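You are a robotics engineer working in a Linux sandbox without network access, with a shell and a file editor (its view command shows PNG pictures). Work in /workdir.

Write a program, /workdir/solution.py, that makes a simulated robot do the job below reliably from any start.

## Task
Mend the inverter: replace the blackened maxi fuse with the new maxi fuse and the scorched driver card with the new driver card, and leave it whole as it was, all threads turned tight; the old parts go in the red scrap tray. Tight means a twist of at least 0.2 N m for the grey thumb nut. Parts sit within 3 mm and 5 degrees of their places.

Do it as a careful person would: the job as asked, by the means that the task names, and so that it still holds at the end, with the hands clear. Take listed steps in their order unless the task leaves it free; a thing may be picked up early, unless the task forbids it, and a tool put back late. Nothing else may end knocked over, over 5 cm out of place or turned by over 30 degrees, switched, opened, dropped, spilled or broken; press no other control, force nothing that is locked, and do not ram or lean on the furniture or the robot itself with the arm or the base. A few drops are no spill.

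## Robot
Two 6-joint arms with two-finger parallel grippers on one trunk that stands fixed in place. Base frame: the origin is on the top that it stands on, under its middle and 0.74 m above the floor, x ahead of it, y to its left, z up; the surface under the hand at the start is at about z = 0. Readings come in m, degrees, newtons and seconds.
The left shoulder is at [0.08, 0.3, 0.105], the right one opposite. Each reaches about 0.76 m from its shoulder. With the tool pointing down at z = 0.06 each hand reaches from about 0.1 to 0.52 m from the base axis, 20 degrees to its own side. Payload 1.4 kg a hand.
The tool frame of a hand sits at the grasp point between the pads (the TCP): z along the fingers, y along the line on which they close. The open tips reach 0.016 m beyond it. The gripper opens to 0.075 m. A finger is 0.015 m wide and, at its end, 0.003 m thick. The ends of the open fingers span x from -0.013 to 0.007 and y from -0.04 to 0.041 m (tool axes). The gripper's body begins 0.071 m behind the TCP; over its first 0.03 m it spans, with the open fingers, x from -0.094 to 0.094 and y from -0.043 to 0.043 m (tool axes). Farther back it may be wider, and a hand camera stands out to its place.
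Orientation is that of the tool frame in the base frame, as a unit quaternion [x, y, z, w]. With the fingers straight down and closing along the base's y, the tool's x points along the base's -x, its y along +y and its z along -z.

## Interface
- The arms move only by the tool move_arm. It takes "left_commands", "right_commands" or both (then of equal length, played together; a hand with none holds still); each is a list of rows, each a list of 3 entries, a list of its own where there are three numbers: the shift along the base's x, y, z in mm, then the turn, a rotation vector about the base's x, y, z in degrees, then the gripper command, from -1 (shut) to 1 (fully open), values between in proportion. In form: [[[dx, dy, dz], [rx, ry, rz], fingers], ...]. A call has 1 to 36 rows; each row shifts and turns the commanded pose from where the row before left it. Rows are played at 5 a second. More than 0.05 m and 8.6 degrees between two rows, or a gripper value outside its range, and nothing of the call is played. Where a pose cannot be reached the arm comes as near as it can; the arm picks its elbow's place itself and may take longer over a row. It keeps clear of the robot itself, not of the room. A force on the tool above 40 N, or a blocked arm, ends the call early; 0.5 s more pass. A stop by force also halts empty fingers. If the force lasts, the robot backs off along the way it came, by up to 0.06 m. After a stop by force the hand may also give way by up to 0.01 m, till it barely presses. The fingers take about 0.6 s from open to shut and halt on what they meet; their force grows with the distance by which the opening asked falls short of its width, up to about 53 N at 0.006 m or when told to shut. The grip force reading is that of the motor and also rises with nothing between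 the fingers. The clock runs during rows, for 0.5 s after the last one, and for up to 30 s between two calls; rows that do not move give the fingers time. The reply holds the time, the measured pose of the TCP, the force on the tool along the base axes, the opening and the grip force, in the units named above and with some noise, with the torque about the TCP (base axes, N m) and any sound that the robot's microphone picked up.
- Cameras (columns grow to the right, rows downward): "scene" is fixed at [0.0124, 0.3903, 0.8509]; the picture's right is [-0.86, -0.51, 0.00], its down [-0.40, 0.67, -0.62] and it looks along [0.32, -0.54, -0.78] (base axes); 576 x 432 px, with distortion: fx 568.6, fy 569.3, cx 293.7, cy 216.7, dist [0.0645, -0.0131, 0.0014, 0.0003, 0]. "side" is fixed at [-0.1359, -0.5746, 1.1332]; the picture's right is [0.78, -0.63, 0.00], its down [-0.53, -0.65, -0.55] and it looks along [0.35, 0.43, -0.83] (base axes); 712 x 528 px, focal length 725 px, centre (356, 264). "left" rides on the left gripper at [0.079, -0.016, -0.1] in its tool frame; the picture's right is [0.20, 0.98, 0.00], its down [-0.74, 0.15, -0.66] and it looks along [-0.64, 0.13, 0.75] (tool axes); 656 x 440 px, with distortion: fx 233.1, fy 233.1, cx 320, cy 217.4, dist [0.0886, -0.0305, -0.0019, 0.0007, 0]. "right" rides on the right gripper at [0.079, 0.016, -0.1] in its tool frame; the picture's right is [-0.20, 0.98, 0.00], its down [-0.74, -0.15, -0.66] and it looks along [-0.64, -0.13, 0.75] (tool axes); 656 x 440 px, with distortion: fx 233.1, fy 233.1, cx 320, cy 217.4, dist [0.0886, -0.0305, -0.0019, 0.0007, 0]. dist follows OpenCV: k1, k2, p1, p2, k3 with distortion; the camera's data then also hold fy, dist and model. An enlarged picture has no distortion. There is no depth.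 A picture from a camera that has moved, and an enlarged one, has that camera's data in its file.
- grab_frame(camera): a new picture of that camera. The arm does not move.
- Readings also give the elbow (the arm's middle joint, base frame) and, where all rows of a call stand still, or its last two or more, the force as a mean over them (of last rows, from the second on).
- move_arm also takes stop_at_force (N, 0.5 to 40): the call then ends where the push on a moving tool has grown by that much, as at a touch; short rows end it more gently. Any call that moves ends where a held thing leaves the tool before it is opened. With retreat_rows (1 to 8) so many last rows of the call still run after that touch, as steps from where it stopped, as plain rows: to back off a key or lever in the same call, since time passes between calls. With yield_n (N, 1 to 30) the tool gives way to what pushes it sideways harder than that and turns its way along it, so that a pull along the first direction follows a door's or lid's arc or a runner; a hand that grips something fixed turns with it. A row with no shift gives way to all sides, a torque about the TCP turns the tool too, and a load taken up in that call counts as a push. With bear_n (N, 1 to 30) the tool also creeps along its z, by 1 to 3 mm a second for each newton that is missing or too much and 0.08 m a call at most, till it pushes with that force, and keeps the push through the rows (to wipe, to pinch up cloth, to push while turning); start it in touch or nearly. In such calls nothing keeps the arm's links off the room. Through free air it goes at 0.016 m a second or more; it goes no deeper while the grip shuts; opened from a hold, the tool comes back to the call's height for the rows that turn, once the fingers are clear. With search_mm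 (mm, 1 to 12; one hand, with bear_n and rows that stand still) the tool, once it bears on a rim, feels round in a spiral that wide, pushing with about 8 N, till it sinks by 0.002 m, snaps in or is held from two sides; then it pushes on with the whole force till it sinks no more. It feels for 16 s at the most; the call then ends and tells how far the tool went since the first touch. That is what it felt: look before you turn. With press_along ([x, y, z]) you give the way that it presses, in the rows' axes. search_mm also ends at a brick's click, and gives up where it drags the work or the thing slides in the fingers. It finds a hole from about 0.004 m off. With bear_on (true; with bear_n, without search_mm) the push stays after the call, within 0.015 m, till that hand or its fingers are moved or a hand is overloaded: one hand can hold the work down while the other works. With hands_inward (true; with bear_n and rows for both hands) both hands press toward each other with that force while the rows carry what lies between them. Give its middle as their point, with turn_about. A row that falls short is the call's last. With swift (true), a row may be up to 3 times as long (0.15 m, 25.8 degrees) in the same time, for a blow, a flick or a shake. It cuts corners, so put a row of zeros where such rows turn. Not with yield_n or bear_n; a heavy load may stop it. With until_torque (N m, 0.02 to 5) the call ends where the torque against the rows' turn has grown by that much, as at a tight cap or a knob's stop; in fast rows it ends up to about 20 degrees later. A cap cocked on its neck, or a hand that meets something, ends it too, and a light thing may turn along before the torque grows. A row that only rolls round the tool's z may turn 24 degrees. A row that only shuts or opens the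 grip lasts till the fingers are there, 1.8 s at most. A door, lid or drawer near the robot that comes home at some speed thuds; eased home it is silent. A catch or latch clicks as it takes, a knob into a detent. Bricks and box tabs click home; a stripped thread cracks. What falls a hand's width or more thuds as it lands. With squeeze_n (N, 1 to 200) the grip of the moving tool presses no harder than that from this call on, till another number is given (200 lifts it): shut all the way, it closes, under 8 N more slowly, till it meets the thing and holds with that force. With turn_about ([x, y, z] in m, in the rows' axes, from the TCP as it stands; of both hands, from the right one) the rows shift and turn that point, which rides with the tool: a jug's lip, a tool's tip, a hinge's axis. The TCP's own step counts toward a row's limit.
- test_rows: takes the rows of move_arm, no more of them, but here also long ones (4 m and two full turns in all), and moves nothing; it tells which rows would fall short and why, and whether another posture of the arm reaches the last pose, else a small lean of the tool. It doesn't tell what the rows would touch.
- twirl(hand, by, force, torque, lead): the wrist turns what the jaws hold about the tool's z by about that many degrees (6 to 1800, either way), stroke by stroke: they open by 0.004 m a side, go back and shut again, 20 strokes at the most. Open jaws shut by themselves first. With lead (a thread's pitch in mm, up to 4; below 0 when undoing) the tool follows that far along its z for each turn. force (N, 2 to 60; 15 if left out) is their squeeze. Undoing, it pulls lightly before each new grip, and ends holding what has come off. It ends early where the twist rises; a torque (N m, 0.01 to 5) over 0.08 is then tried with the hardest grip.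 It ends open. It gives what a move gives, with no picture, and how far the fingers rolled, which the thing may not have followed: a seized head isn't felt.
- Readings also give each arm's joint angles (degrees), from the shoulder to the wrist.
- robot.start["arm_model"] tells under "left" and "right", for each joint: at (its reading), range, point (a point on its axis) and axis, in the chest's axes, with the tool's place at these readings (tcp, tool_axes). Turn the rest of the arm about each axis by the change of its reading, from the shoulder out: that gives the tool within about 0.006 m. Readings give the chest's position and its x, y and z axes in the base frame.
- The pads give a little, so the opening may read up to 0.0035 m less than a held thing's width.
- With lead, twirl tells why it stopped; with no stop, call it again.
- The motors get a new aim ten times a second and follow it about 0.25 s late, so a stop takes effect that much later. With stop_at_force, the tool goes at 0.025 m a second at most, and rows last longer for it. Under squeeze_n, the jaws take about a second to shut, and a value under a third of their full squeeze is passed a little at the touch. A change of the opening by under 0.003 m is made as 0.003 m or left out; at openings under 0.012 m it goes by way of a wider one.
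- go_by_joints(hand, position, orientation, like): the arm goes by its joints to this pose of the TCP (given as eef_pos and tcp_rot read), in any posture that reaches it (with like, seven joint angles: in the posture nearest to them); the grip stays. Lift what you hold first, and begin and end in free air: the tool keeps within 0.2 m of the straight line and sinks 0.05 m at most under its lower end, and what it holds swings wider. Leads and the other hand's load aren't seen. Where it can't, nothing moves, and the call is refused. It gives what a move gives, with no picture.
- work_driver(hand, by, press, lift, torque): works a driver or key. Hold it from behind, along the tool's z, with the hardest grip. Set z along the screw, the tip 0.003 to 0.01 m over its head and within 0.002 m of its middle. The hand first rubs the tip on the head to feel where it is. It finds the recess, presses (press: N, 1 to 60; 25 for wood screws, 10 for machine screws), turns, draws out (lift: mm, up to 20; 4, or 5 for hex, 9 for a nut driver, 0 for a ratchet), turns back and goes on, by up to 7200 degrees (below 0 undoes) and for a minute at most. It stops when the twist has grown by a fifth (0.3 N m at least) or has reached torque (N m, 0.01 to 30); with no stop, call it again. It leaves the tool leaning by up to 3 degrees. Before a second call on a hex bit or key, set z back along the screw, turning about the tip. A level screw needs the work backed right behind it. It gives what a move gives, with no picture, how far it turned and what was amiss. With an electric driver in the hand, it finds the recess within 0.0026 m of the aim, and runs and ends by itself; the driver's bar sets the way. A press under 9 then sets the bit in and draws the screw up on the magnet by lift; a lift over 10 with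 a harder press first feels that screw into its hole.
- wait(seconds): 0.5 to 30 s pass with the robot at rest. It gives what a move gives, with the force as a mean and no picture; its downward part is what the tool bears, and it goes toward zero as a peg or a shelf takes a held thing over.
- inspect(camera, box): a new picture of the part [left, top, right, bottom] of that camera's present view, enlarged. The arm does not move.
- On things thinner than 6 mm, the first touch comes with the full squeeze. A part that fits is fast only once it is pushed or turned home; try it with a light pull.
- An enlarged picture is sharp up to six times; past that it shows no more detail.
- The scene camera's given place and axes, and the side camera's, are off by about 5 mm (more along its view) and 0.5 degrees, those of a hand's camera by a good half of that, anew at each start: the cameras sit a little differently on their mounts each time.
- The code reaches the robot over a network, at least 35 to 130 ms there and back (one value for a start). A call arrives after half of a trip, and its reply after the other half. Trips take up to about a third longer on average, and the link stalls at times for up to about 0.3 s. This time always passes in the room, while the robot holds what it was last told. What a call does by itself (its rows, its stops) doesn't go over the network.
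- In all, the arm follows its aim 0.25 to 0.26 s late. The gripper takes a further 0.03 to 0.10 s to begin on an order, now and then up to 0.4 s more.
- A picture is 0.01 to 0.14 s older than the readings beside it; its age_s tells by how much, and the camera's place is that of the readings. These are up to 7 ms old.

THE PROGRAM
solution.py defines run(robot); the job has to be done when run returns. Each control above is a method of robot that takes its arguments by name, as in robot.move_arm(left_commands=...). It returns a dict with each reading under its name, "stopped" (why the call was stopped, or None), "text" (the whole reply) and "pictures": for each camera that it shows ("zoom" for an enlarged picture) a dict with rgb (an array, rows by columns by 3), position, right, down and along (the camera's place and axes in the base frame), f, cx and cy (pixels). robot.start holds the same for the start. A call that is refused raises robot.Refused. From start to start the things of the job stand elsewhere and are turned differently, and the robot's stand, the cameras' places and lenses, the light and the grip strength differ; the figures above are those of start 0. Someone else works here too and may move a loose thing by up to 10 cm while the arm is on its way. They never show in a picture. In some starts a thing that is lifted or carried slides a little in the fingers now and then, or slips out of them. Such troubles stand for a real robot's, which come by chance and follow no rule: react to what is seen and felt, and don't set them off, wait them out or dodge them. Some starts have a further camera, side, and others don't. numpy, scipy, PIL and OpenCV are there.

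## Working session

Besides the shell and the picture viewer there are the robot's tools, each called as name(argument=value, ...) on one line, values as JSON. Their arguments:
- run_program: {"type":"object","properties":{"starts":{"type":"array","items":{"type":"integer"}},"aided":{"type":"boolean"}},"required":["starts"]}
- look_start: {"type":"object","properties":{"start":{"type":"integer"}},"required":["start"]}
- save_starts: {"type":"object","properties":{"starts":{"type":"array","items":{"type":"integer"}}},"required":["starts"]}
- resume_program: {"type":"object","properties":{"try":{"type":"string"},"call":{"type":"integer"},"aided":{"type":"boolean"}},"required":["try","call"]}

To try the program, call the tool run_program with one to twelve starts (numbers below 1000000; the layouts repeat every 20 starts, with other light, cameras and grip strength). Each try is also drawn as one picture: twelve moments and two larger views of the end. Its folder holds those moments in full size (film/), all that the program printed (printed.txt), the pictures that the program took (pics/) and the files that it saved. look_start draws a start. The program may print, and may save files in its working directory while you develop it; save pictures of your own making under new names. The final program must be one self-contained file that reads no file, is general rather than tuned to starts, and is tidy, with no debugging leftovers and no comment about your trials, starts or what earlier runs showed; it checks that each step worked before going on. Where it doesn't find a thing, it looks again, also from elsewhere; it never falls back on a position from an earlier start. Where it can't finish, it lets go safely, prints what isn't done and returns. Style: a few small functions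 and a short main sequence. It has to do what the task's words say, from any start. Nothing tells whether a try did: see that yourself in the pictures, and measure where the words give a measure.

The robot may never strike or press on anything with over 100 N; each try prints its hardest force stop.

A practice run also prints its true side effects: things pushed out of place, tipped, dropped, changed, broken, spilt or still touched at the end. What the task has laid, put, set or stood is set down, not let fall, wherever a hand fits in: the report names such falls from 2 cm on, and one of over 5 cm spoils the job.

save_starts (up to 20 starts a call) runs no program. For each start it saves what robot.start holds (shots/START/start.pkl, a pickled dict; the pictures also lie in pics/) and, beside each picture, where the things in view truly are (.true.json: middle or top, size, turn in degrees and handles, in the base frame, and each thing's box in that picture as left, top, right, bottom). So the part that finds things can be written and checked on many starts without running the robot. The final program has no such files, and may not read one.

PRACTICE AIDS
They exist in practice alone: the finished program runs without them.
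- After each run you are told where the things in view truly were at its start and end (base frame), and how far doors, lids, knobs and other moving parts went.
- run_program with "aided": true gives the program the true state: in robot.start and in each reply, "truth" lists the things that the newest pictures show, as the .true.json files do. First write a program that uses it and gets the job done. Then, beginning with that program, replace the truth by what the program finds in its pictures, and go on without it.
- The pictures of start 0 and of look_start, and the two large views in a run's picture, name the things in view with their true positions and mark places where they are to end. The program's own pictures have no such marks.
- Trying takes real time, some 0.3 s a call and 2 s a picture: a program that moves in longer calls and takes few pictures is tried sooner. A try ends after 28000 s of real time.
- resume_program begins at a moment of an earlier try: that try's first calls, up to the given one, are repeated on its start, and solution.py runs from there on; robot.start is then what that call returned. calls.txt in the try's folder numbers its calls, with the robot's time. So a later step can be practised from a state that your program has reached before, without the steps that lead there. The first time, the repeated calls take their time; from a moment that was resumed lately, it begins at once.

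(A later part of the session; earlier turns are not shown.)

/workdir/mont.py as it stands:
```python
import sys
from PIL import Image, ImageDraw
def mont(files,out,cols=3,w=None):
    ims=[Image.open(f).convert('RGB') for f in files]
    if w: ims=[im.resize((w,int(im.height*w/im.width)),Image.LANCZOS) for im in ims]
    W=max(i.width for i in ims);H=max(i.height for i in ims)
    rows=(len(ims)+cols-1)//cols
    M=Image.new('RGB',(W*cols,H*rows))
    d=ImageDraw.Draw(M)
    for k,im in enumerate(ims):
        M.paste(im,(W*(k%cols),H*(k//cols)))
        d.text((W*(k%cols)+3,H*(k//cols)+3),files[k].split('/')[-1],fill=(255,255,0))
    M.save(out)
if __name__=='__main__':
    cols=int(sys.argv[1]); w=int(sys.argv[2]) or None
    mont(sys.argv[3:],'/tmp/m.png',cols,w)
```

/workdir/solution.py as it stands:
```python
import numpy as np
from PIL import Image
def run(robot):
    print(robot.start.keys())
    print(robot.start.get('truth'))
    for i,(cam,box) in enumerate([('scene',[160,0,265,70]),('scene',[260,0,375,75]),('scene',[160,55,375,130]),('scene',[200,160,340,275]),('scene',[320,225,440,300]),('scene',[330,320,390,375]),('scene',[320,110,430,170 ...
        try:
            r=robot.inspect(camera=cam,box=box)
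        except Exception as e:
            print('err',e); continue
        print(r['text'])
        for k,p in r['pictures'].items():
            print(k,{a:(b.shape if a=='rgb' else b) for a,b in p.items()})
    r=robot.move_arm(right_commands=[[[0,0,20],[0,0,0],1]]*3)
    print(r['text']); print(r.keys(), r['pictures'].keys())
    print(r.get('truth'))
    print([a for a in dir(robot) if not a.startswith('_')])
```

View /tmp/m.png

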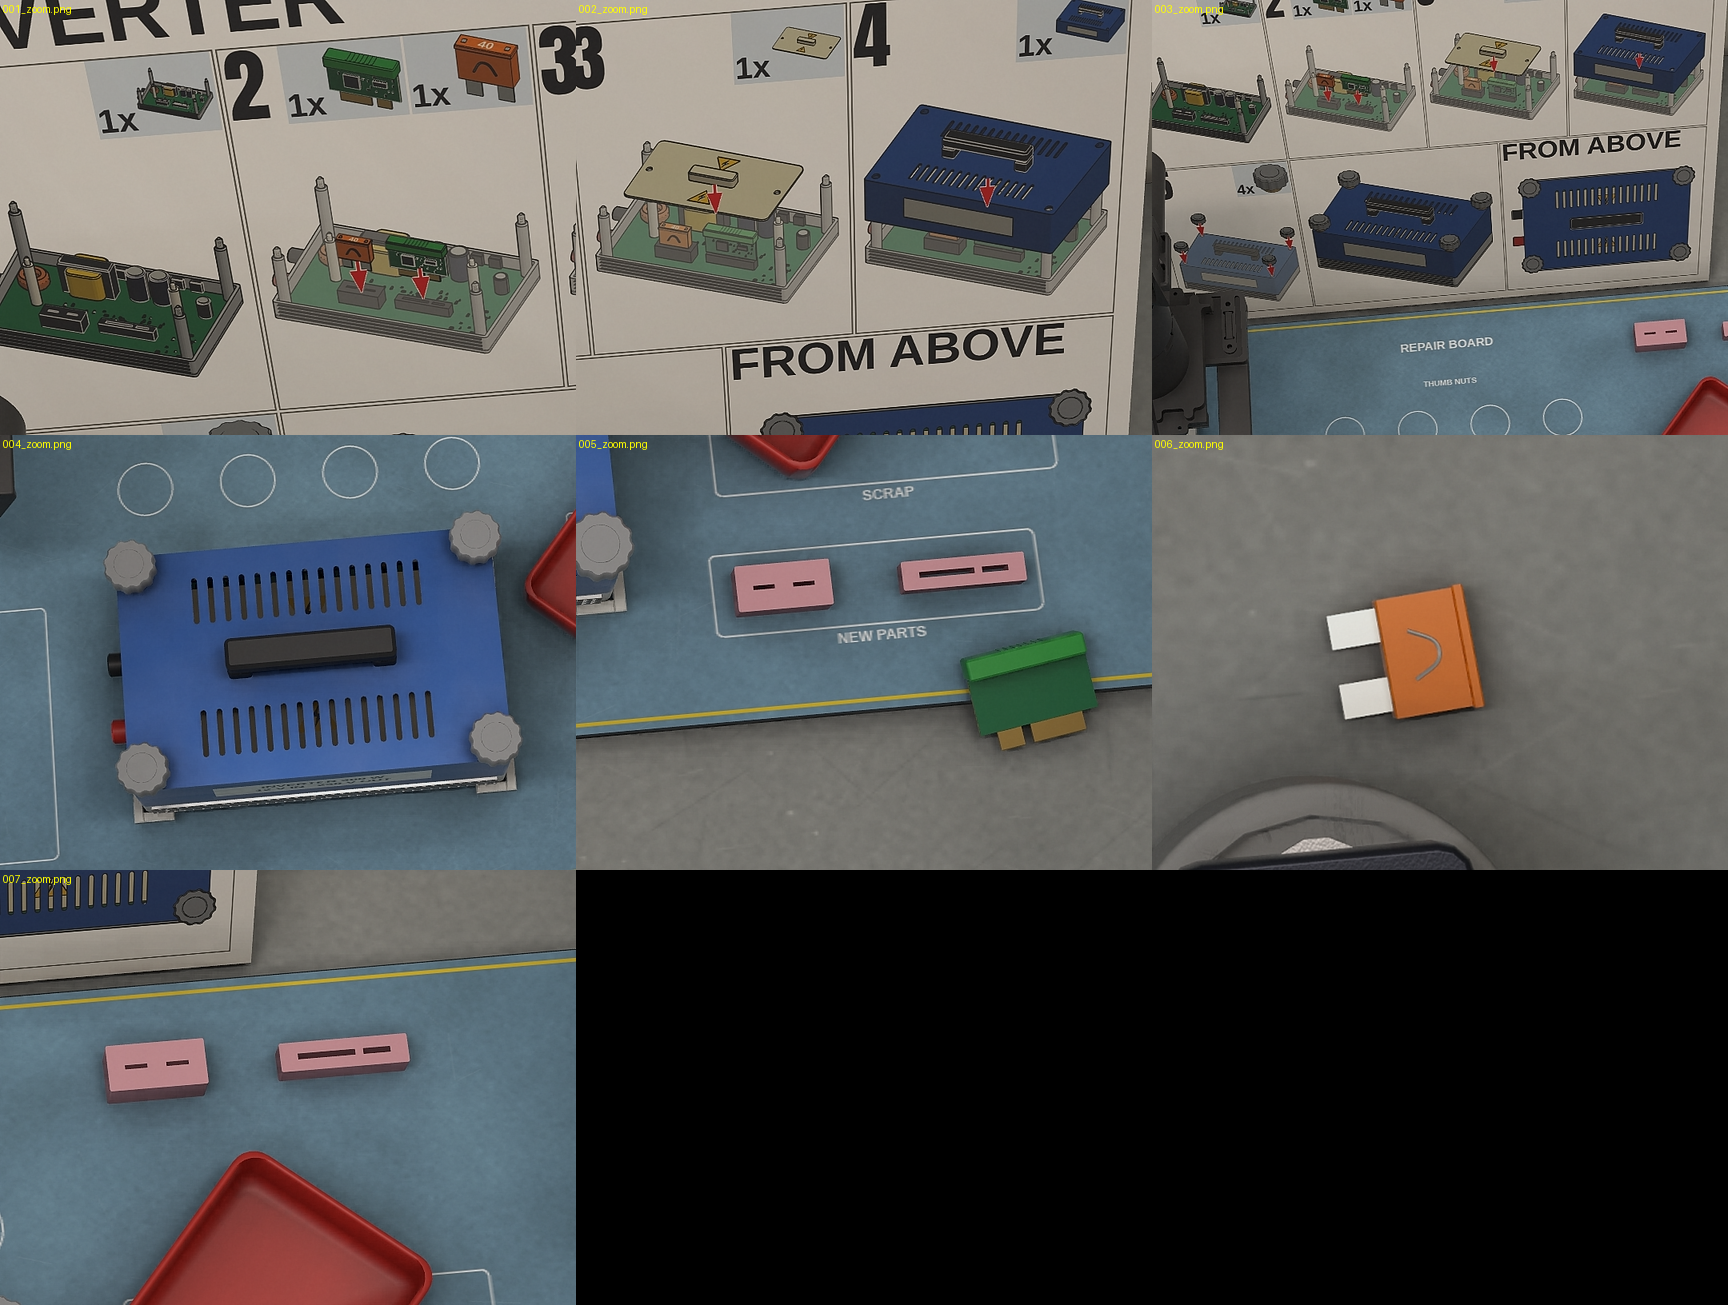

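```bash
cd /workdir; mkdir -p dev; cat > dev/kin0.py <<'E'
import pickle, numpy as np
from scipy.spatial.transform import Rotation as Rot
np.set_printoptions(precision=4,suppress=True,linewidth=160)
def rot(axis,a): return Rot.from_rotvec(np.array(axis)/np.linalg.norm(axis)*a).as_matrix()
for st in (0,3):
  s=pickle.load(open(f'shots/{st}/start.pkl','rb'))
  for h in ('left','right'):
    m=s['arm_model'][h]
    idx=[0,1,3,4,5,6]
    P=np.array(m['point'])[idx]; A=np.array(m['axis'])[idx]; q=np.radians(m['at'])[idx]
    q0=np.radians([0,0,90,0,90,0])
    tcp=np.array(m['tcp']); T=np.array(m['tool_axes']).T
    for i in range(6):
        R=rot(A[i],q0[i]-q[i])
        for k in range(i+1,6):
            P[k]=P[i]+R@(P[k]-P[i]); A[k]=R@A[k]
        tcp=P[i]+R@(tcp-P[i]); T=R@T
    print(h); print(np.c_[P,A]); print(tcp); print(T)
E
python3 dev/kin0.py
```

```text
left
[[ 0.06    0.3    -0.0409  0.      0.     -1.    ]
 [ 0.08    0.3    -0.     -0.0001  1.      0.    ]
 [ 0.08    0.3     0.264  -0.0001  1.      0.    ]
 [ 0.325   0.3     0.3241 -0.0001  1.      0.    ]
 [ 0.399   0.3     0.3635 -0.     -0.      1.    ]
 [ 0.4343  0.3     0.3241 -1.     -0.0001 -0.    ]]
[0.5654 0.3    0.28  ]
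[[ 0.     -0.0001  1.    ]
 [-0.      1.      0.0001]
 [-1.      0.      0.    ]]
right
[[ 0.06   -0.3    -0.0409  0.      0.      1.    ]
 [ 0.08   -0.3    -0.      0.      1.      0.    ]
 [ 0.08   -0.3     0.2641  0.      1.     -0.    ]
 [ 0.325  -0.3     0.3241  0.      1.      0.    ]
 [ 0.399  -0.3     0.3635  0.0001 -0.     -1.    ]
 [ 0.4343 -0.3     0.324   1.      0.      0.0001]]
[ 0.5654 -0.3     0.2801]
[[ 0.0001 -0.      1.    ]
 [-0.      1.      0.    ]
 [-1.     -0.      0.0001]]
left
[[ 0.06    0.3    -0.0409  0.      0.     -1.    ]
 [ 0.08    0.3     0.      0.0001  1.      0.    ]
 [ 0.08    0.3     0.264   0.0001  1.     -0.    ]
 [ 0.325   0.2999  0.3241  0.0001  1.     -0.    ]
 [ 0.399   0.3     0.3636 -0.      0.      1.    ]
 [ 0.4343  0.3     0.324  -1.      0.0001 -0.    ]]
[0.5654 0.3    0.2801]
[[ 0.0001  0.0001  1.    ]
 [-0.0001  1.     -0.0001]
 [-1.     -0.0001  0.    ]]
right
[[ 0.06   -0.3    -0.0409  0.      0.      1.    ]
 [ 0.08   -0.3     0.     -0.      1.      0.    ]
 [ 0.0799 -0.3     0.264  -0.      1.     -0.    ]
 [ 0.325  -0.3     0.324  -0.      1.     -0.    ]
 [ 0.399  -0.3     0.3635 -0.     -0.     -1.    ]
 [ 0.4343 -0.3     0.324   1.      0.0001 -0.    ]]
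[ 0.5653 -0.2999  0.28  ]
[[ 0.     -0.0001  1.    ]
 [-0.      1.      0.0001]
 [-1.     -0.     -0.    ]]
```

```bash
cd /workdir; cat > dev/kin.py <<'E'
import numpy as np
from scipy.spatial.transform import Rotation as Rot
np.set_printoptions(precision=4,suppress=True,linewidth=180)
def Rx(a): c,s=np.cos(a),np.sin(a); return np.array([[1,0,0],[0,c,-s],[0,s,c]])
def Ry(a): c,s=np.cos(a),np.sin(a); return np.array([[c,0,s],[0,1,0],[-s,0,c]])
def Rz(a): c,s=np.cos(a),np.sin(a); return np.array([[c,-s,0],[s,c,0],[0,0,1]])
L1=0.264; L2=np.hypot(0.245,0.06); A2=np.arctan2(0.06,0.245); L3=0.074; TZ=0.1664; TX=0.044
LO=np.array([-148,-88,2,-88,2,-118.]);HI=np.array([173,118,175,88,178,118.])
T0=np.array([[0,0,1],[0,1,0],[-1,0,0.]])
def fk(hand,q):
    sg=1 if hand=='right' else -1
    q=np.radians(q)
    p=np.array([0.06,-0.3*sg,0.105]); R=Rz(sg*q[0]); pts=[p]
    p=p+R@[0.02,0,0]; R=R@Ry(q[1]); pts.append(p)
    p=p+R@[0,0,L1]; R=R@Ry(q[2]-np.pi/2); pts.append(p)
    p=p+R@[0.245,0,0.06]; R=R@Ry(q[3]); pts.append(p)
    p=p+R@[L3,0,0]; R=R@Rz(-sg*(q[4]-np.pi/2))@Rx(sg*q[5])@T0; pts.append(p)
    return p+R@[TX,0,TZ],R,pts
def ik(hand,p,R):
    """joint angles (deg) and margin (deg) to limits; None if out of reach"""
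    sg=1 if hand=='right' else -1
    W=p-R@[TX,0,TZ]-np.array([0.06,-0.3*sg,0.105])
    a=np.arctan2(W[1],W[0]); Rl=Rz(-a)@R; z=Rl[:,2]
    phi=np.arctan2(-z[2],z[0]); b=np.arcsin(np.clip(z[1],-1,1))
    r=np.hypot(W[0],W[1])-0.02-L3*np.cos(phi); h=W[2]+L3*np.sin(phi)
    d=np.hypot(r,h)
    c=(L1**2+d*d-L2**2)/(2*L1*d)
    if abs(c)>1: return None,-99
    q1=np.arctan2(r,h)-np.arccos(c)
    e=np.array([r-L1*np.sin(q1),h-L1*np.cos(q1)])
    pitch=-np.arctan2(e[1],e[0])+A2
    q2=pitch-q1+np.pi/2; q3=(phi-pitch+np.pi)%(2*np.pi)-np.pi
    M=(Ry(phi)@Rz(b)).T@Rl@T0.T
    roll=np.arctan2(M[2,1],M[1,1])
    q=np.degrees([sg*a,q1,q2,q3,np.pi/2-sg*b,sg*roll])
    return q,min((q-LO).min(),(HI-q).min())
DOWN=np.diag([-1.,1,-1])
if __name__=='__main__':
    import pickle
    s=pickle.load(open('shots/0/start.pkl','rb'))
    for h in ('left','right'):
        q=np.array(s['arm_model'][h]['at'])[[0,1,3,4,5,6]]
        p,R,_=fk(h,q); print(q,p,s[h+'_eef_pos'],Rot.from_matrix(R).as_quat(),s[h+'_tcp_rot'],ik(h,p,R))
    rng=np.random.default_rng(0)
    for k in range(4):
        q=rng.uniform([-60,0,30,-60,40,-100],[60,60,140,60,140,100]); h=['left','right'][k%2]
        print(q, ik(h,*fk(h,q)[:2]))
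    print('max z (mm) with tool down vs radius; yaw of tool relative to radial')
    for yaw in (0,45,90):
        print('yaw',yaw)
        for r in np.arange(0.08,0.6,0.04):
            zs=[z for z in np.arange(0,0.4,0.005) if ik('right',np.array([0.06+r,-0.3,z]),Rz(np.radians(yaw))@DOWN)[1]>0]
            print('  r %.2f'%r,(min(zs),max(zs)) if zs else None,end='')
        print()
    print('pitch range (+ = pointing outward) vs radius, z')
    for z in (0.01,0.05,0.1,0.15,0.2,0.25):
        print('z',z,end=': ')
        for r in np.arange(0.08,0.66,0.06):
            ps=[t for t in range(-90,120,1) if ik('right',np.array([0.06+r,-0.3,z]),Ry(-np.radians(t))@DOWN)[1]>0]
            print(' r%.2f'%r,(min(ps),max(ps)) if ps else None,end='')
        print()
E
python3 dev/kin.py | sed 's/np.float64//g'
```

```text
[ 0.6  24.72 75.6  79.95 89.29  0.92] [0.397  0.2937 0.1198] [0.3972, 0.2936, 0.1198] [-0.0028  1.     -0.0062 -0.0024] [-0.003, 1.0, -0.006, -0.003] (array([ 0.6 , 24.72, 75.6 , 79.95, 89.29,  0.92]), (8.049999999999983))
[ 0.57 25.17 73.61 81.55 89.37  0.73] [ 0.3981 -0.2942  0.1257] [0.3982, -0.2945, 0.1259] [ 0.0014  1.      0.0055 -0.0029] [0.002, 1.0, 0.005, -0.003] (array([ 0.57, 25.17, 73.61, 81.55, 89.37,  0.73]), (6.449999999999989))
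[ 16.4354  16.1872  34.5071 -58.0167 121.327   82.5511] (array([ 16.4354,  16.1872,  34.5071, -58.0167, 121.327 ,  82.5511]), (29.983316263423568))
[ 12.7963  43.7698  89.7987  52.2087 121.5854 -99.4523] (array([ 12.7963,  43.7698,  89.7987,  52.2087, 121.5854, -99.4523]), (18.547700034029617))
[ 42.8885   2.0151 110.2621 -38.9213 126.3179   8.2922] (array([ 42.8885,   2.0151, 110.2621, -38.9213, 126.3179,   8.2922]), (49.07867447230708))
[-24.0346  25.3612  33.1152 -45.086  107.0624  29.4379] (array([-24.0346,  25.3612,  33.1152, -45.086 , 107.0624,  29.4379]), (31.11516382600106))
max z (mm) with tool down vs radius; yaw of tool relative to radial
yaw 0
  r 0.08 ((0.0), (0.135))  r 0.12 ((0.0), (0.155))  r 0.16 ((0.0), (0.17))  r 0.20 ((0.0), (0.17500000000000002))  r 0.24 ((0.0), (0.17500000000000002))  r 0.28 ((0.0), (0.17))  r 0.32 ((0.0), (0.16))  r 0.36 ((0.0), (0.14))  r 0.40 ((0.0), (0.11))  r 0.44 ((0.0), (0.065))  r 0.48 None  r 0.52 None  r 0.56 None
yaw 45
  r 0.08 ((0.0), (0.13))  r 0.12 ((0.0), (0.15))  r 0.16 ((0.0), (0.165))  r 0.20 ((0.0), (0.17500000000000002))  r 0.24 ((0.0), (0.17500000000000002))  r 0.28 ((0.0), (0.17500000000000002))  r 0.32 ((0.0), (0.165))  r 0.36 ((0.0), (0.145))  r 0.40 ((0.0), (0.12))  r 0.44 ((0.0), (0.08))  r 0.48 ((0.0), (0.01))  r 0.52 None  r 0.56 None
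yaw 90
  r 0.08 ((0.0), (0.11))  r 0.12 ((0.0), (0.14))  r 0.16 ((0.0), (0.155))  r 0.20 ((0.0), (0.17))  r 0.24 ((0.0), (0.17500000000000002))  r 0.28 ((0.0), (0.17500000000000002))  r 0.32 ((0.0), (0.17))  r 0.36 ((0.0), (0.16))  r 0.40 ((0.0), (0.14))  r 0.44 ((0.0), (0.11))  r 0.48 ((0.0), (0.065))  r 0.52 None  r 0.56 None
pitch range (+ = pointing outward) vs radius, z
z 0.01:  r0.08 (-86, 34) r0.14 (-64, 47) r0.20 (-49, 53) r0.26 (-37, 59) r0.32 (-27, 72) r0.38 (-16, 79) r0.44 (-6, 84) r0.50 (8, 89) r0.56 (21, 95) r0.62 (35, 102)
z 0.05:  r0.08 (-71, 39) r0.14 (-52, 51) r0.20 (-39, 66) r0.26 (-30, 67) r0.32 (-21, 77) r0.38 (-11, 85) r0.44 (-1, 89) r0.50 (11, 93) r0.56 (24, 98) r0.62 (38, 105)
z 0.1:  r0.08 (-32, 42) r0.14 (-30, 58) r0.20 (-25, 71) r0.26 (-19, 79) r0.32 (-12, 85) r0.38 (-4, 93) r0.44 (5, 95) r0.50 (16, 99) r0.56 (29, 103) r0.62 (42, 110)
z 0.15:  r0.08 (8, 42) r0.14 (-7, 65) r0.20 (-9, 78) r0.26 (-6, 90) r0.32 (-2, 96) r0.38 (4, 101) r0.44 (12, 102) r0.50 (22, 105) r0.56 (35, 109) r0.62 (47, 115)
z 0.2:  r0.08 (30, 42) r0.14 (13, 69) r0.20 (7, 86) r0.26 (6, 102) r0.32 (9, 108) r0.38 (13, 109) r0.44 (20, 109) r0.50 (30, 111) r0.56 (41, 114) r0.62 (53, 119)
z 0.25:  r0.08 (42, 42) r0.14 (28, 69) r0.20 (21, 96) r0.26 (18, 114) r0.32 (19, 119) r0.38 (23, 117) r0.44 (29, 116) r0.50 (38, 117) r0.56 (49, 119) r0.62 (60, 119)
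```

```bash
cd /workdir; cat > dev/base0.py <<'E'
import pickle, time
LOG=[]
class Rig:
    def __init__(s,robot):
        s.r=robot; s.last=robot.start; s.n=0
        s.cmd={h:s.pose(h) for h in ('left','right')}
        s.grip={'left':1.,'right':1.}
    def pose(s,h):
        return np.array(s.last[h+'_eef_pos']),Rot.from_quat(s.last[h+'_tcp_rot']).as_matrix()
    def call(s,name,tag='',**kw):
        r=getattr(s.r,name)(**kw); s.n+=1
        if 'left_eef_pos' in r: s.last=r
        e={k:v for k,v in r.items() if k!='pictures'}
        e['pics']={c:{a:b for a,b in p.items() if a!='rgb'} for c,p in r.get('pictures',{}).items()}
        e.update(call=name,kw=kw,n=s.n,tag=tag,cmd=dict(s.cmd),state={k:v for k,v in s.last.items() if k not in('pictures','truth')})
        LOG.append(e)
        return r
    def rows(s,h,p,R,n=None,step=0.04,turn=7):
        p0,R0=s.cmd[h]; d=np.array(p)-p0; w=np.degrees(Rot.from_matrix(R@R0.T).as_rotvec())
        n=n or int(max(1,np.ceil(np.linalg.norm(d)/step),np.ceil(np.linalg.norm(w)/turn)))
        return [[(d*1000/n).tolist(),(w/n).tolist(),s.grip[h]] for _ in range(n)]
    def go(s,h,p,R,grip=None,still=0,n=None,step=0.04,show=True,**kw):
        if grip is not None: s.grip[h]=grip
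        rows=s.rows(h,p,R,n,step)+[[[0,0,0],[0,0,0],s.grip[h]]]*still
        s.cmd[h]=(np.array(p,float),R)
        while rows:
            r=s.call('move_arm',**{h+'_commands':rows[:36]},**kw); rows=rows[36:]
        if show: s.show(h,r)
        return r
    def show(s,h,r=None):
        r=r or s.last
        p,R=s.pose(h); pc,Rc=s.cmd[h]
        std=('time','left_','right_','chest')
        extra=[l for l in r['text'].split('\n') if not l.startswith(std) and 'allow a turn' not in l]
        print(s.n,'t',r['time'],h,'p',p*1000,'dp',((p-pc)*1000).round(1),'dR',np.degrees(Rot.from_matrix(R@Rc.T).as_rotvec()).round(1),'F',r[h+'_wrist_force'],'T',r[h+'_ft_torque'],'w',r[h+'_width'],r[h+'_finger_force'],r['stopped'],extra)
    def save(s): pickle.dump(LOG,open('log.pkl','wb'))
def tool(yaw=0,pitch=0,roll=0):
    return Rz(np.radians(yaw))@Ry(-np.radians(pitch))@Rx(np.radians(roll))@DOWN
E
cat > mk.sh <<'E'
#!/bin/bash
# usage: mk.sh files... -> solution.py
cd /workdir; : > solution.py
for f in "$@"; do sed '/^if __name__==/,$d' $f >> solution.py; done
E
chmod +x mk.sh
cat > dev/e1.py <<'E'
def run(robot):
    g=Rig(robot); h='left'
    try:
        p,R=g.cmd[h]
        for k in range(2): g.go(h,p,R,still=1)
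        P=np.array([0.30,0.3,0.11]); R=tool()
        g.go(h,P,R); g.go(h,P,R,still=2)
        for ax in range(3):
            print('axis',ax)
            for d in [1,1,1,1,1,1,-1,-1,-1,-1,-1,-1,-1,-1,1,1]:
                P=P.copy(); P[ax]+=d*0.002; g.go(h,P,R)
        g.call('grab_frame',camera='left')
        for w in (1,0,-0.5,-1):
            g.go(h,P,R,grip=w,still=2)
            g.call('inspect',camera='left',box=[220,140,420,280])
        print(g.call('grab_frame',camera='left')['text'])
        g.go(h,[0.3,0.3,0.2],tool(-45,45),grip=1)
        g.go(h,[0.3,0.03,0.25],tool(-90,70))
        g.go('right',[0.33,-0.3,0.15],tool(0,0))
        g.go('right',[0.33,-0.2,0.15],tool(0,0))
        g.call('grab_frame',camera='left')
        g.call('inspect',camera='left',box=[120,0,520,260])
        g.call('grab_frame',camera='scene')
        g.call('grab_frame',camera='right')
    finally: g.save()
E
./mk.sh dev/kin.py dev/base0.py dev/e1.py
```

```text
(no output)
```

run_program(starts=[9])

```text
start 9: the program ran to its end; ended at 55 s after 70 calls; force stops 0; side effects: none; picture: runs/003_start9/film.png
truly, at the start (base frame, m): inverter guard middle [0.325, 0.1, 0.069], turned -90.0 degrees; inverter cover middle [0.325, 0.1, 0.067], turned -90.0 degrees; new maxi fuse middle [0.076, -0.03, 0.005], turned 4.0 degrees; new driver card middle [0.211, -0.163, 0.012], turned 99.0 degrees; grey thumb nut middle [0.274, 0.186, 0.088], turned -90.0 degrees; grey thumb nut middle [0.376, 0.186, 0.088], turned -90.0 degrees; grey thumb nut middle [0.273, 0.014, 0.088], turned -90.0 degrees; grey thumb nut middle [0.376, 0.014, 0.088], turned -90.0 degrees; inv scrap top [0.383, -0.087, 0.012], turned -41.0 degrees; inverter chassis middle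 [0.325, 0.106, 0.048], turned -90.0 degrees; repair kit board middle [0.375, 0.1, 0.011], turned -90.0 degrees; red scrap tray middle [0.383, -0.087, 0.021], turned -41.0 degrees; inverter leaflet middle [0.643, 0.1, 0.133], turned -90.0 degrees
truly, at the end (base frame, m): inverter guard middle [0.325, 0.1, 0.069], turned -90.0 degrees; inverter cover middle [0.325, 0.1, 0.067], turned -90.0 degrees; new maxi fuse middle [0.076, -0.03, 0.005], turned 4.0 degrees; new driver card middle [0.211, -0.163, 0.012], turned 99.0 degrees; grey thumb nut middle [0.274, 0.186, 0.088], turned -90.0 degrees; grey thumb nut middle [0.376, 0.186, 0.088], turned -90.0 degrees; grey thumb nut middle [0.273, 0.014, 0.088], turned -90.0 degrees; grey thumb nut middle [0.376, 0.014, 0.088], turned -90.0 degrees; inv scrap top [0.383, -0.087, 0.012], turned -41.0 degrees; red scrap tray middle [0.383, -0.087, 0.021], turned -41.0 degrees; inverter chassis middle [0.325, 0.106, 0.048], turned -90.0 degrees; repair kit board middle [0.375, 0.1, 0.011], turned -90.0 degrees; inverter leaflet middle [0.643, 0.1, 0.133], turned -90.0 degrees
 left p [298.4 298.4 116.2] dp [-1.6 -1.6 -3.8] dR [-0.5  0.9  0. ] F [-0.1, -1.1, -1.7] T [-0.06, 0.01, 0.0] w 0.0749 0.0 None []
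44 t 35.5 left p [298.7 298.4 116.1] dp [-1.3 -1.6 -1.9] dR [-0.5  0.8  0. ] F [0.7, -0.3, -0.6] T [-0.02, 0.06, 0.02] w 0.0749 0.1 None []
45 t 36.2 left p [299.6 298.  116. ] dp [-0.4 -2.   0. ] dR [-0.5  0.7 -0.1] F [2.6, -0.4, 1.0] T [-0.05, 0.07, 0.02] w 0.0749 0.1 None []
46 t 37.0 left p [300.5 298.5 115.7] dp [ 0.5 -1.5  1.7] dR [-0.6  0.3  0. ] F [3.4, -0.5, 1.8] T [-0.06, 0.04, -0.02] w 0.0749 0.1 None []
47 t 37.8 left p [300.7 298.1 114. ] dp [ 0.7 -1.9  2. ] dR [-0.5  0.3 -0.1] F [3.4, -0.4, 2.2] T [-0.09, 0.05, -0.03] w 0.0749 0.0 None []
48 t 38.6 left p [300.4 297.9 112.5] dp [ 0.4 -2.1  2.5] dR [-0.5  0.3 -0.1] F [3.5, 0.2, 2.6] T [0.0, 0.07, -0.04] w 0.0749 0.0 None []
49 t 39.3 left p [300.9 297.8 110.9] dp [ 0.9 -2.2  2.9] dR [-0.5  0.2 -0.1] F [2.1, 0.4, 2.3] T [-0.06, 0.04, 0.0] w 0.0749 0.0 None []
50 t 40.1 left p [301.2 298.2 109.6] dp [ 1.2 -1.8  3.6] dR [-0.5  0.1  0. ] F [2.7, -0.3, 2.3] T [-0.05, 0.01, 0.03] w 0.0749 0.0 None []
51 t 40.9 left p [301.3 297.9 109.1] dp [ 1.3 -2.1  1.1] dR [-0.5  0.1 -0.1] F [2.3, -0.7, 1.2] T [-0.01, 0.04, -0.02] w 0.0749 0.0 None []
52 t 41.7 left p [301.  298.3 109.2] dp [ 1.  -1.7 -0.8] dR [-0.5  0.2  0. ] F [0.4, 0.0, -0.5] T [-0.04, 0.03, 0.0] w 0.0749 0.1 None []
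54 t 42.9 left p [301.  298.4 109.2] dp [ 1.  -1.6 -0.8] dR [-0.5  0.2  0. ] F [0.0, 0.1, -0.1] T [0.0, -0.05, -0.02] w 0.0749 0.0 None []
56 t 44.4 left p [301.1 298.5 109.2] dp [ 1.1 -1.5 -0.8] dR [-0.5  0.2  0. ] F [0.3, 0.3, 0.1] T [-0.03, -0.04, 0.02] w 0.0378 0.0 None []
58 t 46.2 left p [301.1 298.5 109.3] dp [ 1.1 -1.5 -0.7] dR [-0.5  0.2  0. ] F [-0.9, 0.3, -0.3] T [-0.03, 0.0, 0.03] w 0.0191 0.0 None []
60 t 47.7 left p [301.1 298.6 109.3] dp [ 1.1 -1.4 -0.7] dR [-0.5  0.2  0. ] F [0.5, -0.8, -1.1] T [-0.05, -0.03, 0.01] w 0.0 39.6 None []
taken
63 t 50.2 left p [302.9 305.8 198.9] dp [ 2.9  5.8 -1.1] dR [1.1 1.2 2.9] F [2.5, 0.3, 1.7] T [0.06, 0.01, 0.07] w 0.0749 0.1 None []
64 t 52.4 left p [298.6  39.5 235.1] dp [ -1.4   9.5 -14.9] dR [2.4 1.2 1.2] F [-3.6, 0.5, -2.1] T [0.16, 0.0, 0.03] w 0.0749 0.0 None []
65 t 53.5 right p [ 334.6 -296.2  151.1] dp [4.6 3.8 1.1] dR [ 0.6 -0.5 -0.2] F [4.4, 1.2, 2.3] T [0.03, 0.01, -0.02] w 0.0749 0.0 None []
66 t 54.6 right p [ 325.3 -203.4  150.4] dp [-4.7 -3.4  0.4] dR [ 0.7 -0.1  1.9] F [-5.4, -0.9, -3.0] T [-0.03, -0.04, 0.04] w 0.0749 0.2 None []
```

```bash
cd /workdir; d=$(ls -d runs/* | tail -1); cat $d/printed.txt | cut -c1-230; ls $d $d/pics
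```

```text
1 t 1.0 left p [397.2 293.4 117. ] dp [ 0.1 -0.3  0. ] dR [-0.1 -0.   0. ] F [0.2, -0.2, -0.1] T [-0.01, -0.02, 0.0] w 0.0749 0.0 None []
2 t 2.0 left p [397.2 293.4 117. ] dp [ 0.1 -0.3  0. ] dR [-0.1 -0.   0. ] F [-0.1, -0.2, -0.6] T [0.03, 0.01, 0.03] w 0.0749 0.0 None []
3 t 3.2 left p [298.2 296.  113.7] dp [-1.8 -4.   3.7] dR [-0.6  1.4  0.2] F [2.9, -0.6, 2.4] T [-0.08, 0.01, 0.07] w 0.0749 0.1 None []
4 t 4.4 left p [300.5 296.3 112. ] dp [ 0.5 -3.7  2. ] dR [-0.5  0.6  0.2] F [4.9, -1.1, 1.5] T [-0.08, 0.06, 0.06] w 0.0749 0.0 None []
axis 0
5 t 5.1 left p [301.1 296.2 111.6] dp [-0.9 -3.8  1.6] dR [-0.5  0.5  0.2] F [1.9, -0.2, 1.8] T [-0.07, 0.05, 0.05] w 0.0749 0.1 None []
6 t 5.9 left p [301.4 296.2 111.4] dp [-2.6 -3.8  1.4] dR [-0.5  0.5  0.3] F [-0.4, 0.2, 0.3] T [-0.1, 0.07, 0.08] w 0.0749 0.0 None []
7 t 6.7 left p [301.5 296.2 111.3] dp [-4.5 -3.8  1.3] dR [-0.5  0.5  0.2] F [-3.2, 0.7, -0.6] T [-0.07, 0.05, 0.02] w 0.0749 0.1 None []
8 t 7.5 left p [301.5 296.5 110.7] dp [-6.5 -3.5  0.7] dR [-0.5  0.6  0.3] F [-4.8, -1.3, -1.9] T [-0.06, 0.05, 0.07] w 0.0749 0.1 None []
9 t 8.2 left p [303.2 296.6 110.2] dp [-6.8 -3.4  0.2] dR [-0.5  0.7  0.3] F [-5.3, -1.4, -2.7] T [-0.07, 0.02, 0.07] w 0.0749 0.0 None []
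10 t 9.0 left p [305.8 296.6 110.5] dp [-6.2 -3.4  0.5] dR [-0.5  0.6  0.2] F [-5.7, -1.6, -2.2] T [-0.07, 0.02, 0.05] w 0.0749 0.0 None []
11 t 9.8 left p [305.9 296.5 110.3] dp [-4.1 -3.5  0.3] dR [-0.5  0.6  0.2] F [-3.6, -0.5, -1.8] T [-0.08, 0.02, 0.05] w 0.0749 0.1 None []
12 t 10.6 left p [305.9 296.5 110.4] dp [-2.1 -3.5  0.4] dR [-0.5  0.6  0.2] F [-1.4, -1.3, -1.1] T [-0.05, 0.04, 0.06] w 0.0749 0.1 None []
13 t 11.3 left p [305.9 296.6 110.5] dp [-0.1 -3.4  0.5] dR [-0.5  0.6  0.2] F [2.6, -0.5, 0.7] T [-0.02, 0.07, 0.04] w 0.0749 0.1 None []
14 t 12.1 left p [305.7 296.8 110.5] dp [ 1.7 -3.2  0.5] dR [-0.5  0.6  0.2] F [3.7, -0.6, 1.6] T [-0.04, 0.06, 0.08] w 0.0749 0.3 None []
15 t 12.9 left p [304.1 296.9 109.3] dp [ 2.1 -3.1 -0.7] dR [-0.5  0.9  0.2] F [5.0, -0.6, 1.6] T [-0.05, 0.06, 0.03] w 0.0749 0.0 None []
16 t 13.7 left p [302.6 296.9 109.7] dp [ 2.6 -3.1 -0.3] dR [-0.5  0.7  0.2] F [5.4, -1.0, 2.6] T [-0.06, 0.06, 0.01] w 0.0749 0.1 None []
17 t 14.4 left p [300.3 296.9 110. ] dp [ 2.3 -3.1  0. ] dR [-0.5  0.7  0.2] F [5.1, -0.7, 1.4] T [-0.03, 0.04, 0.07] w 0.0749 0.1 None []
18 t 15.2 left p [298.8 296.8 109.3] dp [ 2.8 -3.2 -0.7] dR [-0.5  0.9  0.2] F [4.5, -1.4, 3.0] T [-0.04, 0.05, 0.06] w 0.0749 0.0 None []
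19 t 16.0 left p [298.5 296.8 109.4] dp [ 0.5 -3.2 -0.6] dR [-0.5  0.8  0.2] F [3.3, -0.8, 0.9] T [-0.06, 0.03, 0.07] w 0.0749 0.0 None []
20 t 16.8 left p [298.5 296.8 109.4] dp [-1.5 -3.2 -0.6] dR [-0.5  0.8  0.2] F [1.6, -1.1, 0.0] T [-0.04, 0.04, 0.0] w 0.0749 0.1 None []
axis 1
21 t 17.6 left p [298.4 297.4 109.4] dp [-1.6 -4.6 -0.6] dR [-0.5  0.8  0.1] F [0.4, -1.6, -0.3] T [-0.06, 0.02, 0.08] w 0.0749 0.0 None []
22 t 18.3 left p [298.4 299.2 109.2] dp [-1.6 -4.8 -0.8] dR [-0.5  0.8  0.1] F [0.3, -0.7, -1.2] T [-0.08, 0.04, 0.07] w 0.0749 0.1 None []
23 t 19.1 left p [298.6 301.4 109.4] dp [-1.4 -4.6 -0.6] dR [-0.5  0.8  0.1] F [0.6, -1.4, 0.1] T [-0.06, 0.05, 0.07] w 0.0749 0.1 None []
24 t 19.9 left p [298.6 303.6 109.3] dp [-1.4 -4.4 -0.7] dR [-0.5  0.8  0.1] F [1.8, -2.0, 0.1] T [-0.06, 0.05, 0.09] w 0.0749 0.1 None []
25 t 20.7 left p [298.5 306.  109.3] dp [-1.5 -4.  -0.7] dR [-0.5  0.8  0.1] F [1.0, -1.7, 0.1] T [-0.04, 0.05, 0.07] w 0.0749 0.0 None []
26 t 21.4 left p [298.5 308.4 109.3] dp [-1.5 -3.6 -0.7] dR [-0.5  0.8  0.1] F [1.0, -1.3, 0.7] T [-0.07, 0.04, 0.07] w 0.0749 0.0 None []
27 t 22.2 left p [298.5 308.1 109.3] dp [-1.5 -1.9 -0.7] dR [-0.5  0.8  0.1] F [0.8, -1.4, -0.3] T [-0.05, 0.02, 0.0] w 0.0749 0.1 None []
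28 t 23.0 left p [298.7 307.3 109.3] dp [-1.3 -0.7 -0.7] dR [-0.5  0.8 -0.1] F [0.8, 1.1, 0.0] T [-0.04, 0.05, -0.01] w 0.0749 0.1 None []
29 t 23.8 left p [298.7 306.4 109.2] dp [-1.3  0.4 -0.8] dR [-0.5  0.8 -0.2] F [1.4, 1.1, -0.2] T [-0.06, 0.02, -0.07] w 0.0749 0.1 None []
30 t 24.6 left p [298.5 304.4 109.3] dp [-1.5  0.4 -0.7] dR [-0.5  0.8 -0.5] F [1.6, 0.7, -0.2] T [-0.06, 0.05, -0.11] w 0.0749 0.2 None []
31 t 25.3 left p [298.4 302.2 109.5] dp [-1.6  0.2 -0.5] dR [-0.5  0.8 -0.5] F [0.6, 2.4, 0.7] T [-0.04, 0.07, -0.05] w 0.0749 0.0 None []
32 t 26.1 left p [298.7 300.7 109.2] dp [-1.3  0.7 -0.8] dR [-0.5  0.7 -0.3] F [1.4, 1.4, 1.2] T [-0.06, 0.07, -0.08] w 0.0749 0.0 None []
33 t 26.9 left p [298.6 298.5 109.3] dp [-1.4  0.5 -0.7] dR [-0.5  0.7 -0.3] F [0.4, 0.9, 0.6] T [-0.04, 0.02, -0.09] w 0.0749 0.0 None []
34 t 27.7 left p [298.7 297.1 109.2] dp [-1.3  1.1 -0.8] dR [-0.5  0.7 -0.3] F [2.4, 1.7, 0.4] T [-0.02, 0.04, -0.05] w 0.0749 0.0 None []
35 t 28.5 left p [298.7 297.2 109.2] dp [-1.3 -0.8 -0.8] dR [-0.5  0.7 -0.2] F [1.6, 0.4, 1.5] T [-0.06, 0.05, -0.02] w 0.0749 0.0 None []
36 t 29.2 left p [298.7 298.2 109.6] dp [-1.3 -1.8 -0.4] dR [-0.5  0.7  0. ] F [0.6, -0.5, -0.3] T [-0.04, 0.01, -0.05] w 0.0749 0.2 None []
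axis 2
37 t 30.0 left p [298.5 298.2 109.6] dp [-1.5 -1.8 -2.4] dR [-0.5  0.8  0. ] F [-0.4, -0.5, -1.9] T [-0.04, -0.03, 0.01] w 0.0749 0.1 None []
38 t 30.8 left p [298.3 298.2 109.8] dp [-1.7 -1.8 -4.2] dR [-0.5  0.9  0. ] F [-2.3, 0.0, -2.7] T [-0.04, -0.05, 0.0] w 0.0749 0.0 None []
39 t 31.6 left p [298.8 298.2 110.7] dp [-1.2 -1.8 -5.3] dR [-0.5  0.8  0. ] F [-3.0, -0.6, -2.2] T [-0.07, -0.09, 0.02] w 0.0749 0.1 None []
40 t 32.4 left p [298.6 298.4 112.8] dp [-1.4 -1.6 -5.2] dR [-0.5  0.9  0. ] F [-2.9, 0.4, -2.3] T [-0.03, -0.05, 0.05] w 0.0749 0.0 None []
41 t 33.1 left p [297.8 298.6 114.1] dp [-2.2 -1.4 -5.9] dR [-0.5  1.   0. ] F [-1.4, -0.5, -2.3] T [0.0, -0.04, 0.02] w 0.0749 0.1 None []
42 t 33.9 left p [298.4 298.3 116.2] dp [-1.6 -1.7 -5.8] dR [-0.5  0.9  0. ] F [-2.4, -0.5, -2.8] T [-0.05, -0.1, 0.02] w 0.0749 0.0 None []
43 t 34.7 left p [298.4 298.4 116.2] dp [-1.6 -1.6 -3.8] dR [-0.5  0.9  0. ] F [-0.1, -1.1, -1.7] T [-0.06, 0.01, 0.0] w 0.0749 0.0 None []
44 t 35.5 left p [298.7 298.4 116.1] dp [-1.3 -1.6 -1.9] dR [-0.5  0.8  0. ] F [0.7, -0.3, -0.6] T [-0.02, 0.06, 0.02] w 0.0749 0.1 None []
45 t 36.2 left p [299.6 298.  116. ] dp [-0.4 -2.   0. ] dR [-0.5  0.7 -0.1] F [2.6, -0.4, 1.0] T [-0.05, 0.07, 0.02] w 0.0749 0.1 None []
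46 t 37.0 left p [300.5 298.5 115.7] dp [ 0.5 -1.5  1.7] dR [-0.6  0.3  0. ] F [3.4, -0.5, 1.8] T [-0.06, 0.04, -0.02] w 0.0749 0.1 None []
47 t 37.8 left p [300.7 298.1 114. ] dp [ 0.7 -1.9  2. ] dR [-0.5  0.3 -0.1] F [3.4, -0.4, 2.2] T [-0.09, 0.05, -0.03] w 0.0749 0.0 None []
48 t 38.6 left p [300.4 297.9 112.5] dp [ 0.4 -2.1  2.5] dR [-0.5  0.3 -0.1] F [3.5, 0.2, 2.6] T [0.0, 0.07, -0.04] w 0.0749 0.0 None []
49 t 39.3 left p [300.9 297.8 110.9] dp [ 0.9 -2.2  2.9] dR [-0.5  0.2 -0.1] F [2.1, 0.4, 2.3] T [-0.06, 0.04, 0.0] w 0.0749 0.0 None []
50 t 40.1 left p [301.2 298.2 109.6] dp [ 1.2 -1.8  3.6] dR [-0.5  0.1  0. ] F [2.7, -0.3, 2.3] T [-0.05, 0.01, 0.03] w 0.0749 0.0 None []
51 t 40.9 left p [301.3 297.9 109.1] dp [ 1.3 -2.1  1.1] dR [-0.5  0.1 -0.1] F [2.3, -0.7, 1.2] T [-0.01, 0.04, -0.02] w 0.0749 0.0 None []
52 t 41.7 left p [301.  298.3 109.2] dp [ 1.  -1.7 -0.8] dR [-0.5  0.2  0. ] F [0.4, 0.0, -0.5] T [-0.04, 0.03, 0.0] w 0.0749 0.1 None []
54 t 42.9 left p [301.  298.4 109.2] dp [ 1.  -1.6 -0.8] dR [-0.5  0.2  0. ] F [0.0, 0.1, -0.1] T [0.0, -0.05, -0.02] w 0.0749 0.0 None []
56 t 44.4 left p [301.1 298.5 109.2] dp [ 1.1 -1.5 -0.8] dR [-0.5  0.2  0. ] F [0.3, 0.3, 0.1] T [-0.03, -0.04, 0.02] w 0.0378 0.0 None []
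58 t 46.2 left p [301.1 298.5 109.3] dp [ 1.1 -1.5 -0.7] dR [-0.5  0.2  0. ] F [-0.9, 0.3, -0.3] T [-0.03, 0.0, 0.03] w 0.0191 0.0 None []
60 t 47.7 left p [301.1 298.6 109.3] dp [ 1.1 -1.4 -0.7] dR [-0.5  0.2  0. ] F [0.5, -0.8, -1.1] T [-0.05, -0.03, 0.01] w 0.0 39.6 None []
taken
63 t 50.2 left p [302.9 305.8 198.9] dp [ 2.9  5.8 -1.1] dR [1.1 1.2 2.9] F [2.5, 0.3, 1.7] T [0.06, 0.01, 0.07] w 0.0749 0.1 None []
64 t 52.4 left p [298.6  39.5 235.1] dp [ -1.4   9.5 -14.9] dR [2.4 1.2 1.2] F [-3.6, 0.5, -2.1] T [0.16, 0.0, 0.03] w 0.0749 0.0 None []
65 t 53.5 right p [ 334.6 -296.2  151.1] dp [4.6 3.8 1.1] dR [ 0.6 -0.5 -0.2] F [4.4, 1.2, 2.3] T [0.03, 0.01, -0.02] w 0.0749 0.0 None []
66 t 54.6 right p [ 325.3 -203.4  150.4] dp [-4.7 -3.4  0.4] dR [ 0.7 -0.1  1.9] F [-5.4, -0.9, -3.0] T [-0.03, -0.04, 0.04] w 0.0749 0.2 None []
runs/003_start9:
calls.txt
film
film.png
log.pkl
pics
printed.txt
solution.py

runs/003_start9/pics:
000_left.json
000_left.png
000_right.json
000_right.png
000_scene.json
000_scene.png
000_side.json
000_side.png
060_left.json
060_left.png
063_zoom.json
063_zoom.png
065_zoom.json
065_zoom.png
067_zoom.json
067_zoom.png
069_zoom.json
069_zoom.png
070_left.json
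070_left.png
076_left.json
076_left.png
077_zoom.json
077_zoom.png
078_scene.json
078_scene.png
079_right.json
079_right.png
```

```bash
cd /workdir; d=$(ls -d runs/* | tail -1); python3 mont.py 3 0 $d/pics/0[67]*.png; cat $d/pics/063_zoom.json; cat $d/pics/060_left.json
```

```text
{"position": [0.2214, 0.2827, 0.2107], "right": [-0.2034, 0.9791, -0.0077], "down": [0.74, 0.1589, 0.6537], "along": [0.6413, 0.1272, -0.7568], "f": 744.8, "cx": 328.2, "cy": 244.5, "age_s": 0.04}{"position": [0.2214, 0.2827, 0.2107], "right": [-0.2033, 0.9791, -0.0077], "down": [0.74, 0.1589, 0.6537], "along": [0.6413, 0.1272, -0.7568], "f": 233.1, "cx": 320.0, "cy": 217.4, "fy": 233.1, "dist": [0.0886, -0.0305, -0.0019, 0.0007, 0], "model": "radial", "age_s": 0.02}
```

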